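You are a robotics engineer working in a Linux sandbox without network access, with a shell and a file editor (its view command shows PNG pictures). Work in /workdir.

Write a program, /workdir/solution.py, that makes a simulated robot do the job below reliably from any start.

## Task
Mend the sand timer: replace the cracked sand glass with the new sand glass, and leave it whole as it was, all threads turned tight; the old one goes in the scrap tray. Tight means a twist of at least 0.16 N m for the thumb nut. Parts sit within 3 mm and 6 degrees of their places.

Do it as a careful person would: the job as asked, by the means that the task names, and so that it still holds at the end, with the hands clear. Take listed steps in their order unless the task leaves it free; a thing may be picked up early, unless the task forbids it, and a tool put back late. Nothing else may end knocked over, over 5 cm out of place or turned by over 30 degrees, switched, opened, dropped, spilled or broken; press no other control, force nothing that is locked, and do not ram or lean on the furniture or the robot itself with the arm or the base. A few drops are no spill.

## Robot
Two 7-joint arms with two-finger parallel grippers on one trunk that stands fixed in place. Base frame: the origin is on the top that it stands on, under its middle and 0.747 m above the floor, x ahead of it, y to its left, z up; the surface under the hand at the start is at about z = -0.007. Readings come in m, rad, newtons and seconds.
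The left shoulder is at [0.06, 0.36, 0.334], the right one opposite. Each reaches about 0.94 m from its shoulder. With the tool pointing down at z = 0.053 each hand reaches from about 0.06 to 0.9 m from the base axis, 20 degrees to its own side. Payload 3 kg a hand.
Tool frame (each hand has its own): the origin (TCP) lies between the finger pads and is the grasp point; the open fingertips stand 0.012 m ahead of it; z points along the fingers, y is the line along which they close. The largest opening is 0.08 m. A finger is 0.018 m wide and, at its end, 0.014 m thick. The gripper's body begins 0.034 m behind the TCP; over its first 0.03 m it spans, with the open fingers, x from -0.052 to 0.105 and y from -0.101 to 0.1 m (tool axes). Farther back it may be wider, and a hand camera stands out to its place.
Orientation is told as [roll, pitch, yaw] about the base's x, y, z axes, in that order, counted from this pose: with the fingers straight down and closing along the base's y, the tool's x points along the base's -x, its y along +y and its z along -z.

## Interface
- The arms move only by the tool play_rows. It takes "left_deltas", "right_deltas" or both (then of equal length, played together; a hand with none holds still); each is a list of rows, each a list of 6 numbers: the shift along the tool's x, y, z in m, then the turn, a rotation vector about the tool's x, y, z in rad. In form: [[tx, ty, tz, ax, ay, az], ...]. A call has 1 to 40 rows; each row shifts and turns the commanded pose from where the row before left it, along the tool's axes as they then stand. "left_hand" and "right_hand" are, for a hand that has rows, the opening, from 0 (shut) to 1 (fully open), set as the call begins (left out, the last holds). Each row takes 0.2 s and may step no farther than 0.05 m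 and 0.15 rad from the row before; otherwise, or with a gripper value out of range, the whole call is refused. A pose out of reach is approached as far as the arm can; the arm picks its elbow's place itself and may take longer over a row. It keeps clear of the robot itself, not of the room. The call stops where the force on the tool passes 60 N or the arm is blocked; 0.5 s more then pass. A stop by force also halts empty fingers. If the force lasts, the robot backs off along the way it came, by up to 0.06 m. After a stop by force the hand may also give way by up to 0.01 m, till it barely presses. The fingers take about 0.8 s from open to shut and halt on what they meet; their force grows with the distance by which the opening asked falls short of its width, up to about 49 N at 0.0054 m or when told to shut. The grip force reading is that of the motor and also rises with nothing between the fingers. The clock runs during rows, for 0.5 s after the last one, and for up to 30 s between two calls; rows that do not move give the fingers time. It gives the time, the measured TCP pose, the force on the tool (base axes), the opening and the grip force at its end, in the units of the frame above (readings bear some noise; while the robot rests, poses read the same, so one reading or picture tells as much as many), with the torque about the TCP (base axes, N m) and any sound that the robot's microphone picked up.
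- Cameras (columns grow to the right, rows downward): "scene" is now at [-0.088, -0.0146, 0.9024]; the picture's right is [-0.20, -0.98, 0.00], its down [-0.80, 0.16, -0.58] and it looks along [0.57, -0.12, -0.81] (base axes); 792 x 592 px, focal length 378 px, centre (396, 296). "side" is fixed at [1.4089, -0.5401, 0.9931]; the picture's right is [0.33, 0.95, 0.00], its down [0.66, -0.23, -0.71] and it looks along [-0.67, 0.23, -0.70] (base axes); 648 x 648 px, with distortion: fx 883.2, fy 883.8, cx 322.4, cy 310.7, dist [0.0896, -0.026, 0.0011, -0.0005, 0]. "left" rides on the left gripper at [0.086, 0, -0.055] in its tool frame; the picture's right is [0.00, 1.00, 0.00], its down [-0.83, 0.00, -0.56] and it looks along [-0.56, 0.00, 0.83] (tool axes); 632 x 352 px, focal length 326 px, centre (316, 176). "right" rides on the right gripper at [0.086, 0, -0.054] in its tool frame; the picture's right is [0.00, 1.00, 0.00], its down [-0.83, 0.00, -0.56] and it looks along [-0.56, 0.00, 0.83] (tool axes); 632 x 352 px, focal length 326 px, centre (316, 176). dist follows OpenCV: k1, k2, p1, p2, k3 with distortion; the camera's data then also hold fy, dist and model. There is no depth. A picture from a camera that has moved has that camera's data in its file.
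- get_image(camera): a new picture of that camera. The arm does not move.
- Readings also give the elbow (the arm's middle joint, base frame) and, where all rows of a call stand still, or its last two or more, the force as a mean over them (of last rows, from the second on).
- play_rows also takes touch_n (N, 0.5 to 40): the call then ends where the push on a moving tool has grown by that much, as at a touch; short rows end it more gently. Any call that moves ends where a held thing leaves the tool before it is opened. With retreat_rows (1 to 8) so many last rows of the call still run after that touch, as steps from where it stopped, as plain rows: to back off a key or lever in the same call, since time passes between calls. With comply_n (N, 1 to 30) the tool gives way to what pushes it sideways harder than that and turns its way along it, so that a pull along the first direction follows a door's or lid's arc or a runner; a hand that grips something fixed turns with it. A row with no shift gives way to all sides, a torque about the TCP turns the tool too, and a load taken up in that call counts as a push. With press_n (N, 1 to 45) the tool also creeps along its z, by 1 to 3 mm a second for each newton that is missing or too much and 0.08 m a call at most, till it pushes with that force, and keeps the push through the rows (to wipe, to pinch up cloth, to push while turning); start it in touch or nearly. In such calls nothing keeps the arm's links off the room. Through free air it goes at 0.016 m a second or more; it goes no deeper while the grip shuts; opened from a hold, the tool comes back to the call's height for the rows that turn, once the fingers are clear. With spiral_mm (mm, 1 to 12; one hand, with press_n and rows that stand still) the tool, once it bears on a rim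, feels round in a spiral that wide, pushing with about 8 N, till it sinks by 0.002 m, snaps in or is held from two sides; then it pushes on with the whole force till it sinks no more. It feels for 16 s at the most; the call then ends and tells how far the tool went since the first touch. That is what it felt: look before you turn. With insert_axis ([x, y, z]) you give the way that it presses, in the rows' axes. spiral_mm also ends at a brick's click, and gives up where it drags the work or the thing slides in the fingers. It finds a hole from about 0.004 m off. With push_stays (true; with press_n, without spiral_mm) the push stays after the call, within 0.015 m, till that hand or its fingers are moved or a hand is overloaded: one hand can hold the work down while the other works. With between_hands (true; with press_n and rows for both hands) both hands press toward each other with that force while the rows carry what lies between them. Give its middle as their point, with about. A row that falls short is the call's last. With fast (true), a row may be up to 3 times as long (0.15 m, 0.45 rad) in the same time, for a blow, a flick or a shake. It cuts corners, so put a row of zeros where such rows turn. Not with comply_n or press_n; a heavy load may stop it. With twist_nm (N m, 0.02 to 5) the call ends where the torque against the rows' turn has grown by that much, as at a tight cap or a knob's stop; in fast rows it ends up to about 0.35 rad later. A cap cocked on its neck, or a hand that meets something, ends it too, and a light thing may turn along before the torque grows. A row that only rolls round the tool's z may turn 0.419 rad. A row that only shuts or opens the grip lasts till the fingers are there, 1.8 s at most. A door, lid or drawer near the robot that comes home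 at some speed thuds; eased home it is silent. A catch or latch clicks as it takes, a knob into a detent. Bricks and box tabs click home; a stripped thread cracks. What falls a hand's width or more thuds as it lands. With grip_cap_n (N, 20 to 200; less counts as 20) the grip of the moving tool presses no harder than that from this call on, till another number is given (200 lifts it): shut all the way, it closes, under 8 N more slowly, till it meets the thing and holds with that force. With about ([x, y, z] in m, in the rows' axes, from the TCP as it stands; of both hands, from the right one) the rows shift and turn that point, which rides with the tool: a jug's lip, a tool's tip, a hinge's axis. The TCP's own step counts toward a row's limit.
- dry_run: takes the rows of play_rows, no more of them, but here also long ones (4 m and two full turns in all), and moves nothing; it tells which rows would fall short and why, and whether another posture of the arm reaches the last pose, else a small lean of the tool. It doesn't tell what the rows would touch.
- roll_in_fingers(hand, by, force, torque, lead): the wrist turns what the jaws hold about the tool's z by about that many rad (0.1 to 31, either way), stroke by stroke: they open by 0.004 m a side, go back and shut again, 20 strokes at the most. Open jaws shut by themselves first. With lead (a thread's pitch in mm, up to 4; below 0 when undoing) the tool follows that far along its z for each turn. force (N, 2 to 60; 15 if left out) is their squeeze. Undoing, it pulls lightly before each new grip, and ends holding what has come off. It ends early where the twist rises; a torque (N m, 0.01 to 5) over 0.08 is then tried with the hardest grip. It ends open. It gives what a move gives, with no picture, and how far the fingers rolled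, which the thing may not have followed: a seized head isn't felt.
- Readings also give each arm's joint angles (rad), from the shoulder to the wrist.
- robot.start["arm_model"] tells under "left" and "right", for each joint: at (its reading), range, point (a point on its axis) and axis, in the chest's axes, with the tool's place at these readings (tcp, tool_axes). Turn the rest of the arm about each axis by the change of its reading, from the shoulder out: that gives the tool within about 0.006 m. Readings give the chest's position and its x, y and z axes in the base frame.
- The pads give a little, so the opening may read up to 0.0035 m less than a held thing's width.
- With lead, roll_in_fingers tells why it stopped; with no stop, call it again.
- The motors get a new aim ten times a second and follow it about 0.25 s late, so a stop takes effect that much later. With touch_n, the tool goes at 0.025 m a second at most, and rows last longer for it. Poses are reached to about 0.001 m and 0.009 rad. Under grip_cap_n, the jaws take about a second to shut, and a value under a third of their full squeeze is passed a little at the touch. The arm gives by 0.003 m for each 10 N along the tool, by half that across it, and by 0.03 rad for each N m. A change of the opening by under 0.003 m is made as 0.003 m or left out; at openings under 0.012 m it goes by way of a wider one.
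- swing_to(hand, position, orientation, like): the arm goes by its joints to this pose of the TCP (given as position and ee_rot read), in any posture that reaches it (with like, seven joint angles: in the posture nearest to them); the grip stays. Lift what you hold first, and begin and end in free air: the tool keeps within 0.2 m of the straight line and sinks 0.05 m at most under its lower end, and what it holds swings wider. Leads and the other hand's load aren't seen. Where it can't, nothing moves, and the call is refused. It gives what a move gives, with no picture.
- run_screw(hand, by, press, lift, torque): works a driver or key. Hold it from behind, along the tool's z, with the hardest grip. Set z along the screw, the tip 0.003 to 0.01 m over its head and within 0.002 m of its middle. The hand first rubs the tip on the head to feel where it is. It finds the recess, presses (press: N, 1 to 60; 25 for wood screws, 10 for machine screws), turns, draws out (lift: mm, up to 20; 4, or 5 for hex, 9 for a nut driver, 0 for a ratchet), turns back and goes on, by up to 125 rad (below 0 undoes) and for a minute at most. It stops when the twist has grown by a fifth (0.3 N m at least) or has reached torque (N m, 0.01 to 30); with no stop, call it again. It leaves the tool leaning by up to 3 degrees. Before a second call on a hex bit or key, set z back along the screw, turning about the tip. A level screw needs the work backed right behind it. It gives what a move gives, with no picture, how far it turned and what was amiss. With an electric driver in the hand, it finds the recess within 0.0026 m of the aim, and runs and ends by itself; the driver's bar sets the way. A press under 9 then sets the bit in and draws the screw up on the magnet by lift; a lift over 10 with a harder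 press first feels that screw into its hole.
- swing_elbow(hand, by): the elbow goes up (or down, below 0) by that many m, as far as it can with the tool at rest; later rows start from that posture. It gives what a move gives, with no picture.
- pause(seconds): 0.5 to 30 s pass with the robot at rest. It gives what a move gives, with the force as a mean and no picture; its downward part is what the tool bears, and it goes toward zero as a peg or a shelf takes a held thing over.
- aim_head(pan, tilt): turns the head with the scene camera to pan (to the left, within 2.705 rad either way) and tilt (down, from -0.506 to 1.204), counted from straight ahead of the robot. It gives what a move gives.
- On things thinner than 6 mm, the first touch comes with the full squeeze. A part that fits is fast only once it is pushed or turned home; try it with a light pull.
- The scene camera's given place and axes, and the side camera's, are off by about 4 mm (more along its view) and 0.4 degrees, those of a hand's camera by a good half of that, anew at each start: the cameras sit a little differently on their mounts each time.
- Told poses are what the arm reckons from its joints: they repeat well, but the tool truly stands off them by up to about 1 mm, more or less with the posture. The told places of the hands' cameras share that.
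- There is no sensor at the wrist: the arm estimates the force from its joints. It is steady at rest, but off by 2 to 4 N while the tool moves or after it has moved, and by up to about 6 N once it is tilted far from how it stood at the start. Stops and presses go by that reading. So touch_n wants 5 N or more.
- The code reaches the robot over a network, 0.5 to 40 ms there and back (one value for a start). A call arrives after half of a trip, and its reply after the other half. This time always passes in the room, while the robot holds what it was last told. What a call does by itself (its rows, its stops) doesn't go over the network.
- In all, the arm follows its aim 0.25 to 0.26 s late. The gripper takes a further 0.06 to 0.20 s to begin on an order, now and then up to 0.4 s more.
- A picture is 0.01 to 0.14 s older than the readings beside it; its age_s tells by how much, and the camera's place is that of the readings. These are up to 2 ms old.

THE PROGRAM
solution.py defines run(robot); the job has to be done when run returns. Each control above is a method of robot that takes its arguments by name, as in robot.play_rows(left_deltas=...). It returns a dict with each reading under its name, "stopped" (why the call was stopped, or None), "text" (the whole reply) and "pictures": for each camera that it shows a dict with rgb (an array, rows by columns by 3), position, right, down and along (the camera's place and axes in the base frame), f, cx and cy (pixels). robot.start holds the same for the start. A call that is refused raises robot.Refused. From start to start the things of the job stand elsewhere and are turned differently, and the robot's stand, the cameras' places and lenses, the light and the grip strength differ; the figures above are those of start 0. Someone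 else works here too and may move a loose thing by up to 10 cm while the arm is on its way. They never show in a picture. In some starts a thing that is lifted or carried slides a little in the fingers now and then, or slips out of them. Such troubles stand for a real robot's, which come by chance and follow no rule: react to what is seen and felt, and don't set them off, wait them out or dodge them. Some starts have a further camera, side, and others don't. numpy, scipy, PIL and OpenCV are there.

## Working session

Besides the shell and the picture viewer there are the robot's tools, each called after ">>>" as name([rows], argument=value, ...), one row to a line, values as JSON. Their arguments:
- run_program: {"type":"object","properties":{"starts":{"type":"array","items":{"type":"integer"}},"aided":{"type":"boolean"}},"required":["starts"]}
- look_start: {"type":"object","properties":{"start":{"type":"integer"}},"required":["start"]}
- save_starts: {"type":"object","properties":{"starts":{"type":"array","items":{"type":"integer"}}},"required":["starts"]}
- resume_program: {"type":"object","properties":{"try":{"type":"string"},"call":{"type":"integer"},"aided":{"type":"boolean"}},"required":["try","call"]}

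Start 0 reads:
time_s: 0.0
left_position: [0.5757, -0.0013, 0.4093]
left_ee_rot: [0.0, 0.0, 0.0]
left_ft_force: [0.2, -0.1, -0.3]
left_ft_torque: [0.0, 0.02, 0.01]
left_opening: 0.08
left_gripper_force: 0.0
left_joint angles: [0.552, 0.218, 0.068, 1.587, -0.016, 1.337, 0.62]
left_elbow: [0.184, 0.277, 0.625]
right_position: [0.4225, -0.4498, 0.4028]
right_ee_rot: [0.0, 0.0, 0.002]
right_ft_force: [0.1, 0.0, 0.0]
right_ft_torque: [0.01, 0.0, 0.0]
right_opening: 0.08
right_gripper_force: 0.1
right_joint angles: [-0.173, -0.586, -0.058, 2.452, -0.033, 1.276, -0.213]
right_elbow: [-0.0461, -0.346, 0.6429]
chest position: [0.0002, -0.0001, 0.334]
chest axes: [[1.0, 0.0, 0.0], [0.0, 1.0, 0.0], [0.0, 0.0, 1.0]]
head pan, tilt: [-0.199, 0.949]
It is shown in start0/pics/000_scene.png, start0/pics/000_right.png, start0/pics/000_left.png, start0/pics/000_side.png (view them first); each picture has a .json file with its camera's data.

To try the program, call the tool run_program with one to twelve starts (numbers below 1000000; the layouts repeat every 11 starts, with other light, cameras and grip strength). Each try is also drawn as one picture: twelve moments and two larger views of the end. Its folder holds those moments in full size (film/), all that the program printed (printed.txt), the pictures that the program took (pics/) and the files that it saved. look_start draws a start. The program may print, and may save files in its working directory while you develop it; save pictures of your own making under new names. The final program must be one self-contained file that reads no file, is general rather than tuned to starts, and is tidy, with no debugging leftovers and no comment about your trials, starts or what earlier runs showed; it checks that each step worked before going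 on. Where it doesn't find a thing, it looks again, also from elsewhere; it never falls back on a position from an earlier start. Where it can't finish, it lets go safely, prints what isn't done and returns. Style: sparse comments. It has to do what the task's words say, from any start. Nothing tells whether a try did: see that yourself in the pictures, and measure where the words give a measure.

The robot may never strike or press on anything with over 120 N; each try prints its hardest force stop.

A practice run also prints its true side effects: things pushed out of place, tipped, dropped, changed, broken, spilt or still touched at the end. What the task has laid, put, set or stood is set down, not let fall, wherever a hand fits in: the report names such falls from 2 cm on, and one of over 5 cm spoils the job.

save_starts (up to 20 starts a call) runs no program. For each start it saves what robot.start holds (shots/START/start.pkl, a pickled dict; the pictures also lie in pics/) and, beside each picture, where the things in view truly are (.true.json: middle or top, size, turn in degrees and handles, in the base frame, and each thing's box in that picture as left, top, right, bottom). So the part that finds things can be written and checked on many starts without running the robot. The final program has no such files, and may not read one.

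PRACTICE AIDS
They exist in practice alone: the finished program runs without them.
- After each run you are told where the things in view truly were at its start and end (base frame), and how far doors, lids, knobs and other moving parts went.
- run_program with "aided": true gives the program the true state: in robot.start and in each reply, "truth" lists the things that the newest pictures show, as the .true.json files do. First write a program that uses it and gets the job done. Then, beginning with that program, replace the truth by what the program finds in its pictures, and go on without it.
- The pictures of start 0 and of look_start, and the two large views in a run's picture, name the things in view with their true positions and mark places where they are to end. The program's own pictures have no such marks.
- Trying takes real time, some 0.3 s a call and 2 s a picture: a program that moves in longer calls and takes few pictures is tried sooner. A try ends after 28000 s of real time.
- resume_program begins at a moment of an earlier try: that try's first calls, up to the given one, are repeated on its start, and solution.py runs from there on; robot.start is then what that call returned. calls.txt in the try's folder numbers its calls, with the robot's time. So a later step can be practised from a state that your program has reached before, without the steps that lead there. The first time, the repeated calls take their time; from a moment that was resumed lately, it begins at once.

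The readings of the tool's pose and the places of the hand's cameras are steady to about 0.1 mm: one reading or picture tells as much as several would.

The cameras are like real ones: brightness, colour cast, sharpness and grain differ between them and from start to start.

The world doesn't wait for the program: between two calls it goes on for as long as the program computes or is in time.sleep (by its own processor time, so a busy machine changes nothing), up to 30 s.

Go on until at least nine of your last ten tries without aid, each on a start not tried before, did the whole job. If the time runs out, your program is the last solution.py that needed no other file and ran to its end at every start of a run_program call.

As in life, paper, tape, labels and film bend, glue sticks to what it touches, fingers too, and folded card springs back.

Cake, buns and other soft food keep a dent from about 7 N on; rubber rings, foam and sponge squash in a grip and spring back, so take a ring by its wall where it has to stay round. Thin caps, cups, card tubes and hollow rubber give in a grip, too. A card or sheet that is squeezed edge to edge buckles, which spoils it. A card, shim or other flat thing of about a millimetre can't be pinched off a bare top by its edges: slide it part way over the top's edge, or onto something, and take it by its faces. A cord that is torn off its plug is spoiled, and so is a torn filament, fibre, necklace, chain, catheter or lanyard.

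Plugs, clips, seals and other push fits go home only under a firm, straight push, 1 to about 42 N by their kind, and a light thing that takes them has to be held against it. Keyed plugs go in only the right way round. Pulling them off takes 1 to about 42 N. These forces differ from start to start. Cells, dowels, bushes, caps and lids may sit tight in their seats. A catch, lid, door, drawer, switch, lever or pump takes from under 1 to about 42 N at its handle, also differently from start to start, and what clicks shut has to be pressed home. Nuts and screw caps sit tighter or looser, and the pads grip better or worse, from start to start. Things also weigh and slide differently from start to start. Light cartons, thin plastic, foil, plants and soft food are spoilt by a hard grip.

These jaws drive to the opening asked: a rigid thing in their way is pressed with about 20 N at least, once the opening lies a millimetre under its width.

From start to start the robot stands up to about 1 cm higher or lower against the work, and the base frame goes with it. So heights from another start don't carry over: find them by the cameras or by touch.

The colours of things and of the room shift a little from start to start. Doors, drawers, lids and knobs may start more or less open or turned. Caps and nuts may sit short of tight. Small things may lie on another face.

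```bash
cd /workdir; ls -laR . | head -50; for f in start0/pics/*.json; do echo $f; cat $f; echo; done; nproc; free -g; python3 -V
```

```text
.:
total 16
drwxr-xr-x  4 agent agent 4096 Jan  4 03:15 .
drwxr-xr-x 22 root  root  4096 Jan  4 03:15 ..
drwxr-xr-x  2 agent agent 4096 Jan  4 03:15 pics
drwxr-xr-x  3 agent agent 4096 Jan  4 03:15 start0

./pics:
total 8
drwxr-xr-x 2 agent agent 4096 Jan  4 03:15 .
drwxr-xr-x 4 agent agent 4096 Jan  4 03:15 ..

./start0:
total 12
drwxr-xr-x 3 agent agent 4096 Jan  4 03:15 .
drwxr-xr-x 4 agent agent 4096 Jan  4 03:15 ..
drwxr-xr-x 2 agent agent 4096 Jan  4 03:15 pics

./start0/pics:
total 1860
drwxr-xr-x 2 agent agent   4096 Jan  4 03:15 .
drwxr-xr-x 3 agent agent   4096 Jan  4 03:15 ..
-rw-r--r-- 1 agent agent    196 Jan  1  1970 000_left.json
-rw-r--r-- 1 agent agent 321525 Jan  1  1970 000_left.png
-rw-r--r-- 1 agent agent    192 Jan  1  1970 000_right.json
-rw-r--r-- 1 agent agent 313350 Jan  1  1970 000_right.png
-rw-r--r-- 1 agent agent    198 Jan  1  1970 000_scene.json
-rw-r--r-- 1 agent agent 593428 Jan  1  1970 000_scene.png
-rw-r--r-- 1 agent agent    276 Jan  1  1970 000_side.json
-rw-r--r-- 1 agent agent 645586 Jan  1  1970 000_side.png
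start0/pics/000_left.json
{"position": [0.4897, -0.0011, 0.4648], "right": [0.0011, 1.0, -0.0007], "down": [0.8271, -0.0004, 0.562], "along": [0.562, -0.0011, -0.8271], "f": 326.0, "cx": 316.0, "cy": 176.0, "age_s": 0.018}
start0/pics/000_right.json
{"position": [0.3368, -0.4507, 0.4567], "right": [-0.0018, 1.0, 0.0], "down": [0.8269, 0.0015, 0.5623], "along": [0.5623, 0.001, -0.8269], "f": 326.0, "cx": 316.0, "cy": 176.0, "age_s": 0.027}
start0/pics/000_scene.json
{"position": [-0.088, -0.0146, 0.9024], "right": [-0.1985, -0.9801, 0.0], "down": [-0.797, 0.1614, -0.582], "along": [0.5705, -0.1155, -0.8132], "f": 378.0, "cx": 396.0, "cy": 296.0, "age_s": 0.042}
start0/pics/000_side.json
{"position": [1.4089, -0.5401, 0.9931], "right": [0.3266, 0.9452, 0.0], "down": [0.6642, -0.2295, -0.7115], "along": [-0.6725, 0.2324, -0.7027], "f": 883.2, "cx": 322.4, "cy": 310.7, "fy": 883.8, "dist": [0.0896, -0.026, 0.0011, -0.0005, 0], "model": "radial", "age_s": 0.039}
2
               total        used        free      shared  buff/cache   available
Mem:               3           0           3           0           0           3
Swap:              0           0           0
Python 3.13.15
```

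View /workdir/start0/pics/000_scene.png

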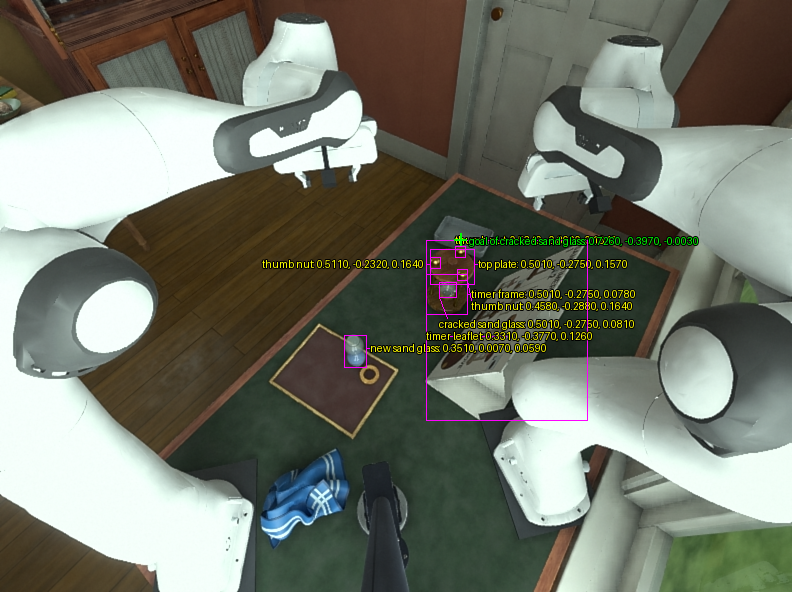

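View /workdir/start0/pics/000_right.png

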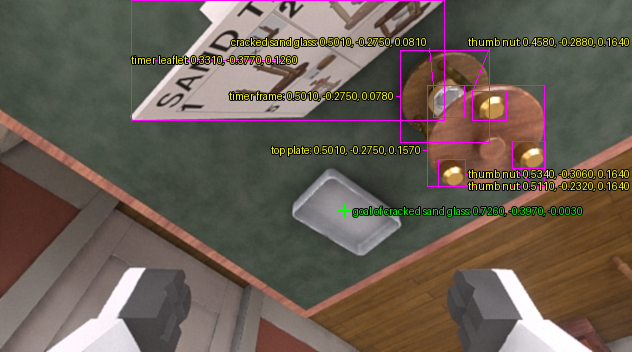

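View /workdir/start0/pics/000_left.png

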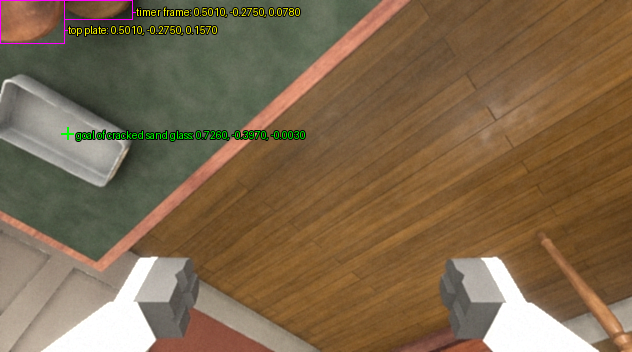

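View /workdir/start0/pics/000_side.png

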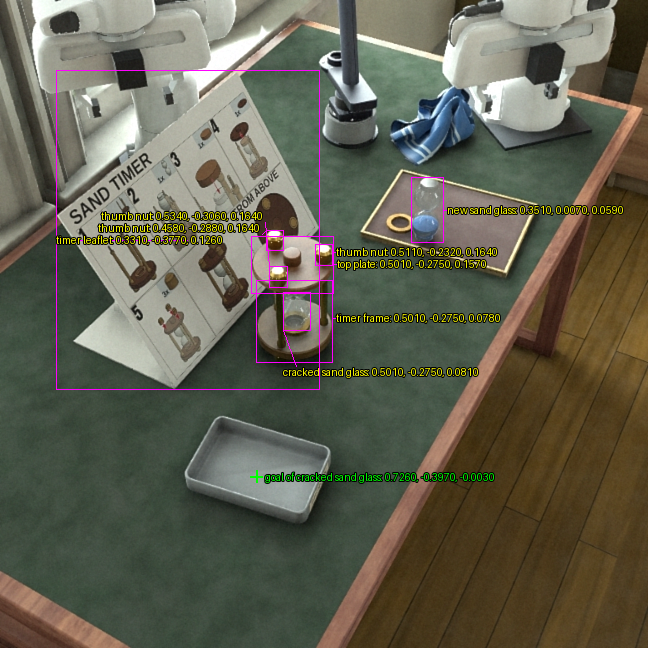

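>>> save_starts(starts=[0,1,2,3,4,5,6,7,8,9,10,11,12,13,14,15,16,17,18,19])

```text
shots/0: start.pkl, pics/000_scene.true.json, pics/000_right.true.json, pics/000_left.true.json, pics/000_side.true.json
shots/1: start.pkl, pics/000_scene.true.json, pics/000_right.true.json, pics/000_left.true.json, pics/000_side.true.json
shots/2: start.pkl, pics/000_scene.true.json, pics/000_right.true.json, pics/000_left.true.json, pics/000_side.true.json
shots/3: start.pkl, pics/000_scene.true.json, pics/000_right.true.json, pics/000_left.true.json, pics/000_side.true.json
shots/4: start.pkl, pics/000_scene.true.json, pics/000_right.true.json, pics/000_left.true.json, pics/000_side.true.json
shots/5: start.pkl, pics/000_scene.true.json, pics/000_right.true.json, pics/000_left.true.json, pics/000_side.true.json
shots/6: start.pkl, pics/000_scene.true.json, pics/000_right.true.json, pics/000_left.true.json, pics/000_side.true.json
shots/7: start.pkl, pics/000_scene.true.json, pics/000_right.true.json, pics/000_left.true.json, pics/000_side.true.json
shots/8: start.pkl, pics/000_scene.true.json, pics/000_right.true.json, pics/000_left.true.json, pics/000_side.true.json
shots/9: start.pkl, pics/000_scene.true.json, pics/000_right.true.json, pics/000_left.true.json, pics/000_side.true.json
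shots/10: start.pkl, pics/000_scene.true.json, pics/000_right.true.json, pics/000_left.true.json, pics/000_side.true.json
shots/11: start.pkl, pics/000_scene.true.json, pics/000_right.true.json, pics/000_left.true.json, pics/000_side.true.json
shots/12: start.pkl, pics/000_scene.true.json, pics/000_right.true.json, pics/000_left.true.json, pics/000_side.true.json
shots/13: start.pkl, pics/000_scene.true.json, pics/000_right.true.json, pics/000_left.true.json, pics/000_side.true.json
shots/14: start.pkl, pics/000_scene.true.json, pics/000_right.true.json, pics/000_left.true.json, pics/000_side.true.json
shots/15: start.pkl, pics/000_scene.true.json, pics/000_right.true.json, pics/000_left.true.json, pics/000_side.true.json
shots/16: start.pkl, pics/000_scene.true.json, pics/000_right.true.json, pics/000_left.true.json, pics/000_side.true.json
shots/17: start.pkl, pics/000_scene.true.json, pics/000_right.true.json, pics/000_left.true.json, pics/000_side.true.json
shots/18: start.pkl, pics/000_scene.true.json, pics/000_right.true.json, pics/000_left.true.json, pics/000_side.true.json
shots/19: start.pkl, pics/000_scene.true.json, pics/000_right.true.json, pics/000_left.true.json, pics/000_side.true.json
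```

```bash
cd /workdir; ls shots/0 shots/0/pics; for f in shots/0/pics/*.true.json; do echo $f; cat $f; echo; done; python3 -c "
import pickle
d=pickle.load(open('shots/0/start.pkl','rb'))
for k,v in d.items():
    if k=='pictures':
        for c,p in v.items(): print(c,{a:(b if a!='rgb' else b.shape) for a,b in p.items()})
    else: print(k,repr(v))
"; pip list 2>/dev/null
```

```text
shots/0:
pics
start.pkl

shots/0/pics:
000_left.json
000_left.png
000_left.true.json
000_right.json
000_right.png
000_right.true.json
000_scene.json
000_scene.png
000_scene.true.json
000_side.json
000_side.png
000_side.true.json
shots/0/pics/000_left.true.json
{"time_s": 0.0, "things": [{"name": "timer frame", "centre": [0.501, -0.275, 0.078], "size": [0.116, 0.116, 0.17], "yaw": 107.0, "tilt": 0, "foot_top_z": [-0.007, 0.164], "box": [64, 0, 132, 19]}, {"name": "new sand glass", "centre": [0.351, 0.007, 0.059], "size": [0.047, 0.047, 0.116], "yaw": 42.0, "tilt": 0, "foot_top_z": [0.001, 0.117]}, {"name": "top plate", "centre": [0.501, -0.275, 0.157], "size": [0.115, 0.115, 0.026], "yaw": 107.0, "tilt": 0, "foot_top_z": [0.144, 0.17], "box": [0, 0, 64, 43]}, {"name": "thumb nut", "centre": [0.458, -0.288, 0.164], "size": [0.024, 0.023, 0.02], "yaw": 107.0, "tilt": 0, "foot_top_z": [0.154, 0.174]}, {"name": "thumb nut", "centre": [0.534, -0.306, 0.164], "size": [0.024, 0.023, 0.02], "yaw": 107.0, "tilt": 0, "foot_top_z": [0.154, 0.174]}, {"name": "thumb nut", "centre": [0.511, -0.232, 0.164], "size": [0.024, 0.023, 0.02], "yaw": 107.0, "tilt": 0, "foot_top_z": [0.154, 0.174]}, {"name": "cracked sand glass", "centre": [0.501, -0.275, 0.081], "size": [0.047, 0.047, 0.116], "yaw": 107.0, "tilt": 0, "foot_top_z": [0.023, 0.139]}, {"name": "scrap tray", "top": [0.726, -0.397, -0.003], "size":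 [0.104, 0.164], "yaw": 141.0}, {"name": "timer leaflet", "centre": [0.331, -0.377, 0.126], "size": [0.42, 0.193, 0.265], "yaw": 131.0, "tilt": 0, "foot_top_z": [-0.007, 0.259]}]}
shots/0/pics/000_right.true.json
{"time_s": 0.0, "things": [{"name": "timer frame", "centre": [0.501, -0.275, 0.078], "size": [0.116, 0.116, 0.17], "yaw": 107.0, "tilt": 0, "foot_top_z": [-0.007, 0.164], "box": [400, 50, 489, 142]}, {"name": "new sand glass", "centre": [0.351, 0.007, 0.059], "size": [0.047, 0.047, 0.116], "yaw": 42.0, "tilt": 0, "foot_top_z": [0.001, 0.117]}, {"name": "top plate", "centre": [0.501, -0.275, 0.157], "size": [0.115, 0.115, 0.026], "yaw": 107.0, "tilt": 0, "foot_top_z": [0.144, 0.17], "box": [427, 85, 544, 186]}, {"name": "thumb nut", "centre": [0.458, -0.288, 0.164], "size": [0.024, 0.023, 0.02], "yaw": 107.0, "tilt": 0, "foot_top_z": [0.154, 0.174], "box": [472, 91, 506, 120]}, {"name": "thumb nut", "centre": [0.534, -0.306, 0.164], "size": [0.024, 0.023, 0.02], "yaw": 107.0, "tilt": 0, "foot_top_z": [0.154, 0.174], "box": [438, 159, 465, 186]}, {"name": "thumb nut", "centre": [0.511, -0.232, 0.164], "size": [0.024, 0.023, 0.02], "yaw": 107.0, "tilt": 0, "foot_top_z": [0.154, 0.174], "box": [512, 141, 545, 168]}, {"name": "cracked sand glass", "centre": [0.501, -0.275, 0.081], "size": [0.047, 0.047, 0.116], "yaw": 107.0, "tilt": 0, "foot_top_z": [0.023, 0.139], "box": [433, 85, 464, 117]}, {"name": "scrap tray", "top": [0.726, -0.397, -0.003], "size": [0.104, 0.164], "yaw": 141.0}, {"name": "timer leaflet", "centre": [0.331, -0.377, 0.126], "size": [0.42, 0.193, 0.265], "yaw": 131.0, "tilt": 0, "foot_top_z": [-0.007, 0.259], "box": [131, 0, 444, 120]}]}
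shots/0/pics/000_scene.true.json
{"time_s": 0.0, "things": [{"name": "timer frame", "centre": [0.501, -0.275, 0.078], "size": [0.116, 0.116, 0.17], "yaw": 107.0, "tilt": 0, "foot_top_z": [-0.007, 0.164], "box": [426, 274, 467, 314]}, {"name": "new sand glass", "centre": [0.351, 0.007, 0.059], "size": [0.047, 0.047, 0.116], "yaw": 42.0, "tilt": 0, "foot_top_z": [0.001, 0.117], "box": [344, 335, 366, 367]}, {"name": "top plate", "centre": [0.501, -0.275, 0.157], "size": [0.115, 0.115, 0.026], "yaw": 107.0, "tilt": 0, "foot_top_z": [0.144, 0.17], "box": [430, 249, 474, 284]}, {"name": "thumb nut", "centre": [0.458, -0.288, 0.164], "size": [0.024, 0.023, 0.02], "yaw": 107.0, "tilt": 0, "foot_top_z": [0.154, 0.174], "box": [457, 269, 467, 280]}, {"name": "thumb nut", "centre": [0.534, -0.306, 0.164], "size": [0.024, 0.023, 0.02], "yaw": 107.0, "tilt": 0, "foot_top_z": [0.154, 0.174], "box": [455, 246, 465, 257]}, {"name": "thumb nut", "centre": [0.511, -0.232, 0.164], "size": [0.024, 0.023, 0.02], "yaw": 107.0, "tilt": 0, "foot_top_z": [0.154, 0.174], "box": [430, 257, 440, 268]}, {"name": "cracked sand glass", "centre": [0.501, -0.275, 0.081], "size": [0.047, 0.047, 0.116], "yaw": 107.0, "tilt": 0, "foot_top_z": [0.023, 0.139], "box": [439, 282, 456, 297]}, {"name": "scrap tray", "top": [0.726, -0.397, -0.003], "size": [0.104, 0.164], "yaw": 141.0}, {"name": "timer leaflet", "centre": [0.331, -0.377, 0.126], "size": [0.42, 0.193, 0.265], "yaw": 131.0, "tilt": 0, "foot_top_z": [-0.007, 0.259], "box": [426, 240, 587, 420]}]}
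shots/0/pics/000_side.true.json
{"time_s": 0.0, "things": [{"name": "timer frame", "centre": [0.501, -0.275, 0.078], "size": [0.116, 0.116, 0.17], "yaw": 107.0, "tilt": 0, "foot_top_z": [-0.007, 0.164], "box": [256, 280, 332, 362]}, {"name": "new sand glass", "centre": [0.351, 0.007, 0.059], "size": [0.047, 0.047, 0.116], "yaw": 42.0, "tilt": 0, "foot_top_z": [0.001, 0.117], "box": [411, 177, 443, 242]}, {"name": "top plate", "centre": [0.501, -0.275, 0.157], "size": [0.115, 0.115, 0.026], "yaw": 107.0, "tilt": 0, "foot_top_z": [0.144, 0.17], "box": [251, 236, 333, 293]}, {"name": "thumb nut", "centre": [0.458, -0.288, 0.164], "size": [0.024, 0.023, 0.02], "yaw": 107.0, "tilt": 0, "foot_top_z": [0.154, 0.174], "box": [266, 230, 283, 250]}, {"name": "thumb nut", "centre": [0.534, -0.306, 0.164], "size": [0.024, 0.023, 0.02], "yaw": 107.0, "tilt": 0, "foot_top_z": [0.154, 0.174], "box": [269, 266, 287, 287]}, {"name": "thumb nut", "centre": [0.511, -0.232, 0.164], "size": [0.024, 0.023, 0.02], "yaw": 107.0, "tilt": 0, "foot_top_z": [0.154, 0.174], "box": [315, 244, 332, 265]}, {"name": "cracked sand glass", "centre": [0.501, -0.275, 0.081], "size": [0.047, 0.047, 0.116], "yaw": 107.0, "tilt": 0, "foot_top_z": [0.023, 0.139], "box": [283, 292, 310, 330]}, {"name": "scrap tray", "top": [0.726, -0.397, -0.003], "size": [0.104, 0.164], "yaw": 141.0}, {"name": "timer leaflet", "centre": [0.331, -0.377, 0.126], "size": [0.42, 0.193, 0.265], "yaw": 131.0, "tilt": 0, "foot_top_z": [-0.007, 0.259], "box": [56, 70, 319, 389]}]}
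stopped None
text 'time_s: 0.0\nleft_position: [0.5757, -0.0013, 0.4093]\nleft_ee_rot: [0.0, 0.0, 0.0]\nleft_ft_force: [0.2, -0.1, -0.3]\nleft_ft_torque: [0.0, 0.02, 0.01]\nleft_opening: 0.08\nleft_gripper_force: 0.0\nleft_joint angles: [0.552, 0.218, 0.068, 1.587, -0.016, 1.337, 0.62]\nleft_elbow: [0.184, 0.277, 0.625]\nright_position: [0.4225, -0.4498, 0.4028]\nright_ee_rot: [0.0, 0.0, 0.002]\nright_ft_force: [0.1, 0.0, 0.0]\nright_ft_torque: [0.01, 0.0, 0.0]\nright_opening: 0.08\nright_gripper_force: 0.1\nright_joint angles: [-0.173, -0.586, -0.058, 2.452, -0.033, 1.276, -0.213]\nright_elbow: [-0.0461, -0.346, 0.6429]\nchest position: [0.0002, -0.0001, 0.334]\nchest axes: [[1.0, 0.0, 0.0], [0.0, 1.0, 0.0], [0.0, 0.0, 1.0]]\nhead pan, tilt: [-0.199, 0.949]'
time_s 0.0
left_position [0.5757, -0.0013, 0.4093]
left_ee_rot [0.0, 0.0, 0.0]
left_ft_force [0.2, -0.1, -0.3]
left_ft_torque [0.0, 0.02, 0.01]
left_opening 0.08
left_gripper_force 0.0
left_joint angles [0.552, 0.218, 0.068, 1.587, -0.016, 1.337, 0.62]
left_elbow [0.184, 0.277, 0.625]
right_position [0.4225, -0.4498, 0.4028]
right_ee_rot [0.0, 0.0, 0.002]
right_ft_force [0.1, 0.0, 0.0]
right_ft_torque [0.01, 0.0, 0.0]
right_opening 0.08
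right_gripper_force 0.1
right_joint angles [-0.173, -0.586, -0.058, 2.452, -0.033, 1.276, -0.213]
right_elbow [-0.0461, -0.346, 0.6429]
chest position [0.0002, -0.0001, 0.334]
chest axes [[1.0, 0.0, 0.0], [0.0, 1.0, 0.0], [0.0, 0.0, 1.0]]
head pan, tilt [-0.199, 0.949]
scene {'position': array([-0.088 , -0.0146,  0.9024]), 'right': array([-0.1985, -0.9801,  0.    ]), 'down': array([-0.797 ,  0.1614, -0.582 ]), 'along': array([ 0.5705, -0.1155, -0.8132]), 'f': 378.0, 'cx': 396.0, 'cy': 296.0, 'age_s': 0.042, 'rgb': (592, 792, 3)}
right {'position': array([ 0.3368, -0.4507,  0.4567]), 'right': array([-0.0018,  1.    ,  0.    ]), 'down': array([0.8269, 0.0015, 0.5623]), 'along': array([ 0.5623,  0.001 , -0.8269]), 'f': 326.0, 'cx': 316.0, 'cy': 176.0, 'age_s': 0.027, 'rgb': (352, 632, 3)}
left {'position': array([ 0.4897, -0.0011,  0.4648]), 'right': array([ 1.1e-03,  1.0e+00, -7.0e-04]), 'down': array([ 8.271e-01, -4.000e-04,  5.620e-01]), 'along': array([ 0.562 , -0.0011, -0.8271]), 'f': 326.0, 'cx': 316.0, 'cy': 176.0, 'age_s': 0.018, 'rgb': (352, 632, 3)}
side {'position': array([ 1.4089, -0.5401,  0.9931]), 'right': array([0.3266, 0.9452, 0.    ]), 'down': array([ 0.6642, -0.2295, -0.7115]), 'along': array([-0.6725,  0.2324, -0.7027]), 'f': 883.2, 'cx': 322.4, 'cy': 310.7, 'fy': 883.8, 'dist': array([ 0.0896, -0.026 ,  0.0011, -0.0005,  0.    ]), 'model': 'radial', 'age_s': 0.039, 'rgb': (648, 648, 3)}
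arm_model {'left': {'at': [0.551, 0.21869, 0.06754, 1.58563, -0.01484, 1.3371, 0.61959], 'range': [[-2.86234, 2.86234], [-1.72788, 1.72788], [-2.86234, 2.86234], [0.10472, 3.03687], [-2.86234, 2.86234], [-0.57596, 3.12414], [-3.64774, 2.07694]], 'point': [[0.06, 0.36, 0.0], [0.06, 0.36, 0.0], [0.1184, 0.3241, 0.3085], [0.184, 0.2773, 0.2906], [0.5042, 0.05, 0.2822], [0.5042, 0.05, 0.2822], [0.5758, -0.0012, 0.1753]], 'axis': [[0.0, 0.0, -1.0], [0.5236, 0.852, 0.0], [-0.1849, 0.1136, -0.9762], [0.5785, 0.8155, -0.0146], [-0.7916, 0.5657, 0.231], [0.5814, 0.8136, -0.0002], [-0.0003, 0.0005, 1.0]], 'slides': [False, False, False, False, False, False, False], 'tcp': [0.5758, -0.0013, 0.0753], 'tool_axes': [[-1.0, 0.0008, -0.0003], [0.0008, 1.0, -0.0005], [0.0003, -0.0005, -1.0]]}, 'right': {'at': [-0.17279, -0.58713, -0.05829, 2.45254, -0.03386, 1.27514, -0.21328], 'range': [[-2.86234, 2.86234], [-1.72788, 1.72788], [-2.86234, 2.86234], [0.10472, 3.03687], [-2.86234, 2.86234], [-0.57596, 3.12414], [-3.64774, 2.07694]], 'point': [[0.06, -0.36, 0.0], [0.06, -0.36, 0.0], [-0.1125, -0.3299, 0.2631], [-0.0457, -0.3464, 0.3087], [0.3363, -0.4313, 0.2759], [0.3363, -0.4313, 0.2759], [0.4224, -0.4498, 0.169]], 'axis': [[0.0, 0.0, 1.0], [0.1719, 0.9851, 0.0], [-0.5457, 0.0953, 0.8325], [0.2194, 0.9751, 0.0323], [0.9354, -0.2009, -0.2909], [0.2099, 0.9777, -0.0001], [0.0005, -0.0002, -1.0]], 'slides': [False, False, False, False, False, False, False], 'tcp': [0.4225, -0.4498, 0.069], 'tool_axes': [[-1.0, -0.0017, -0.0005], [-0.0017, 1.0, -0.0002], [0.0005, -0.0002, -1.0]]}}
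```

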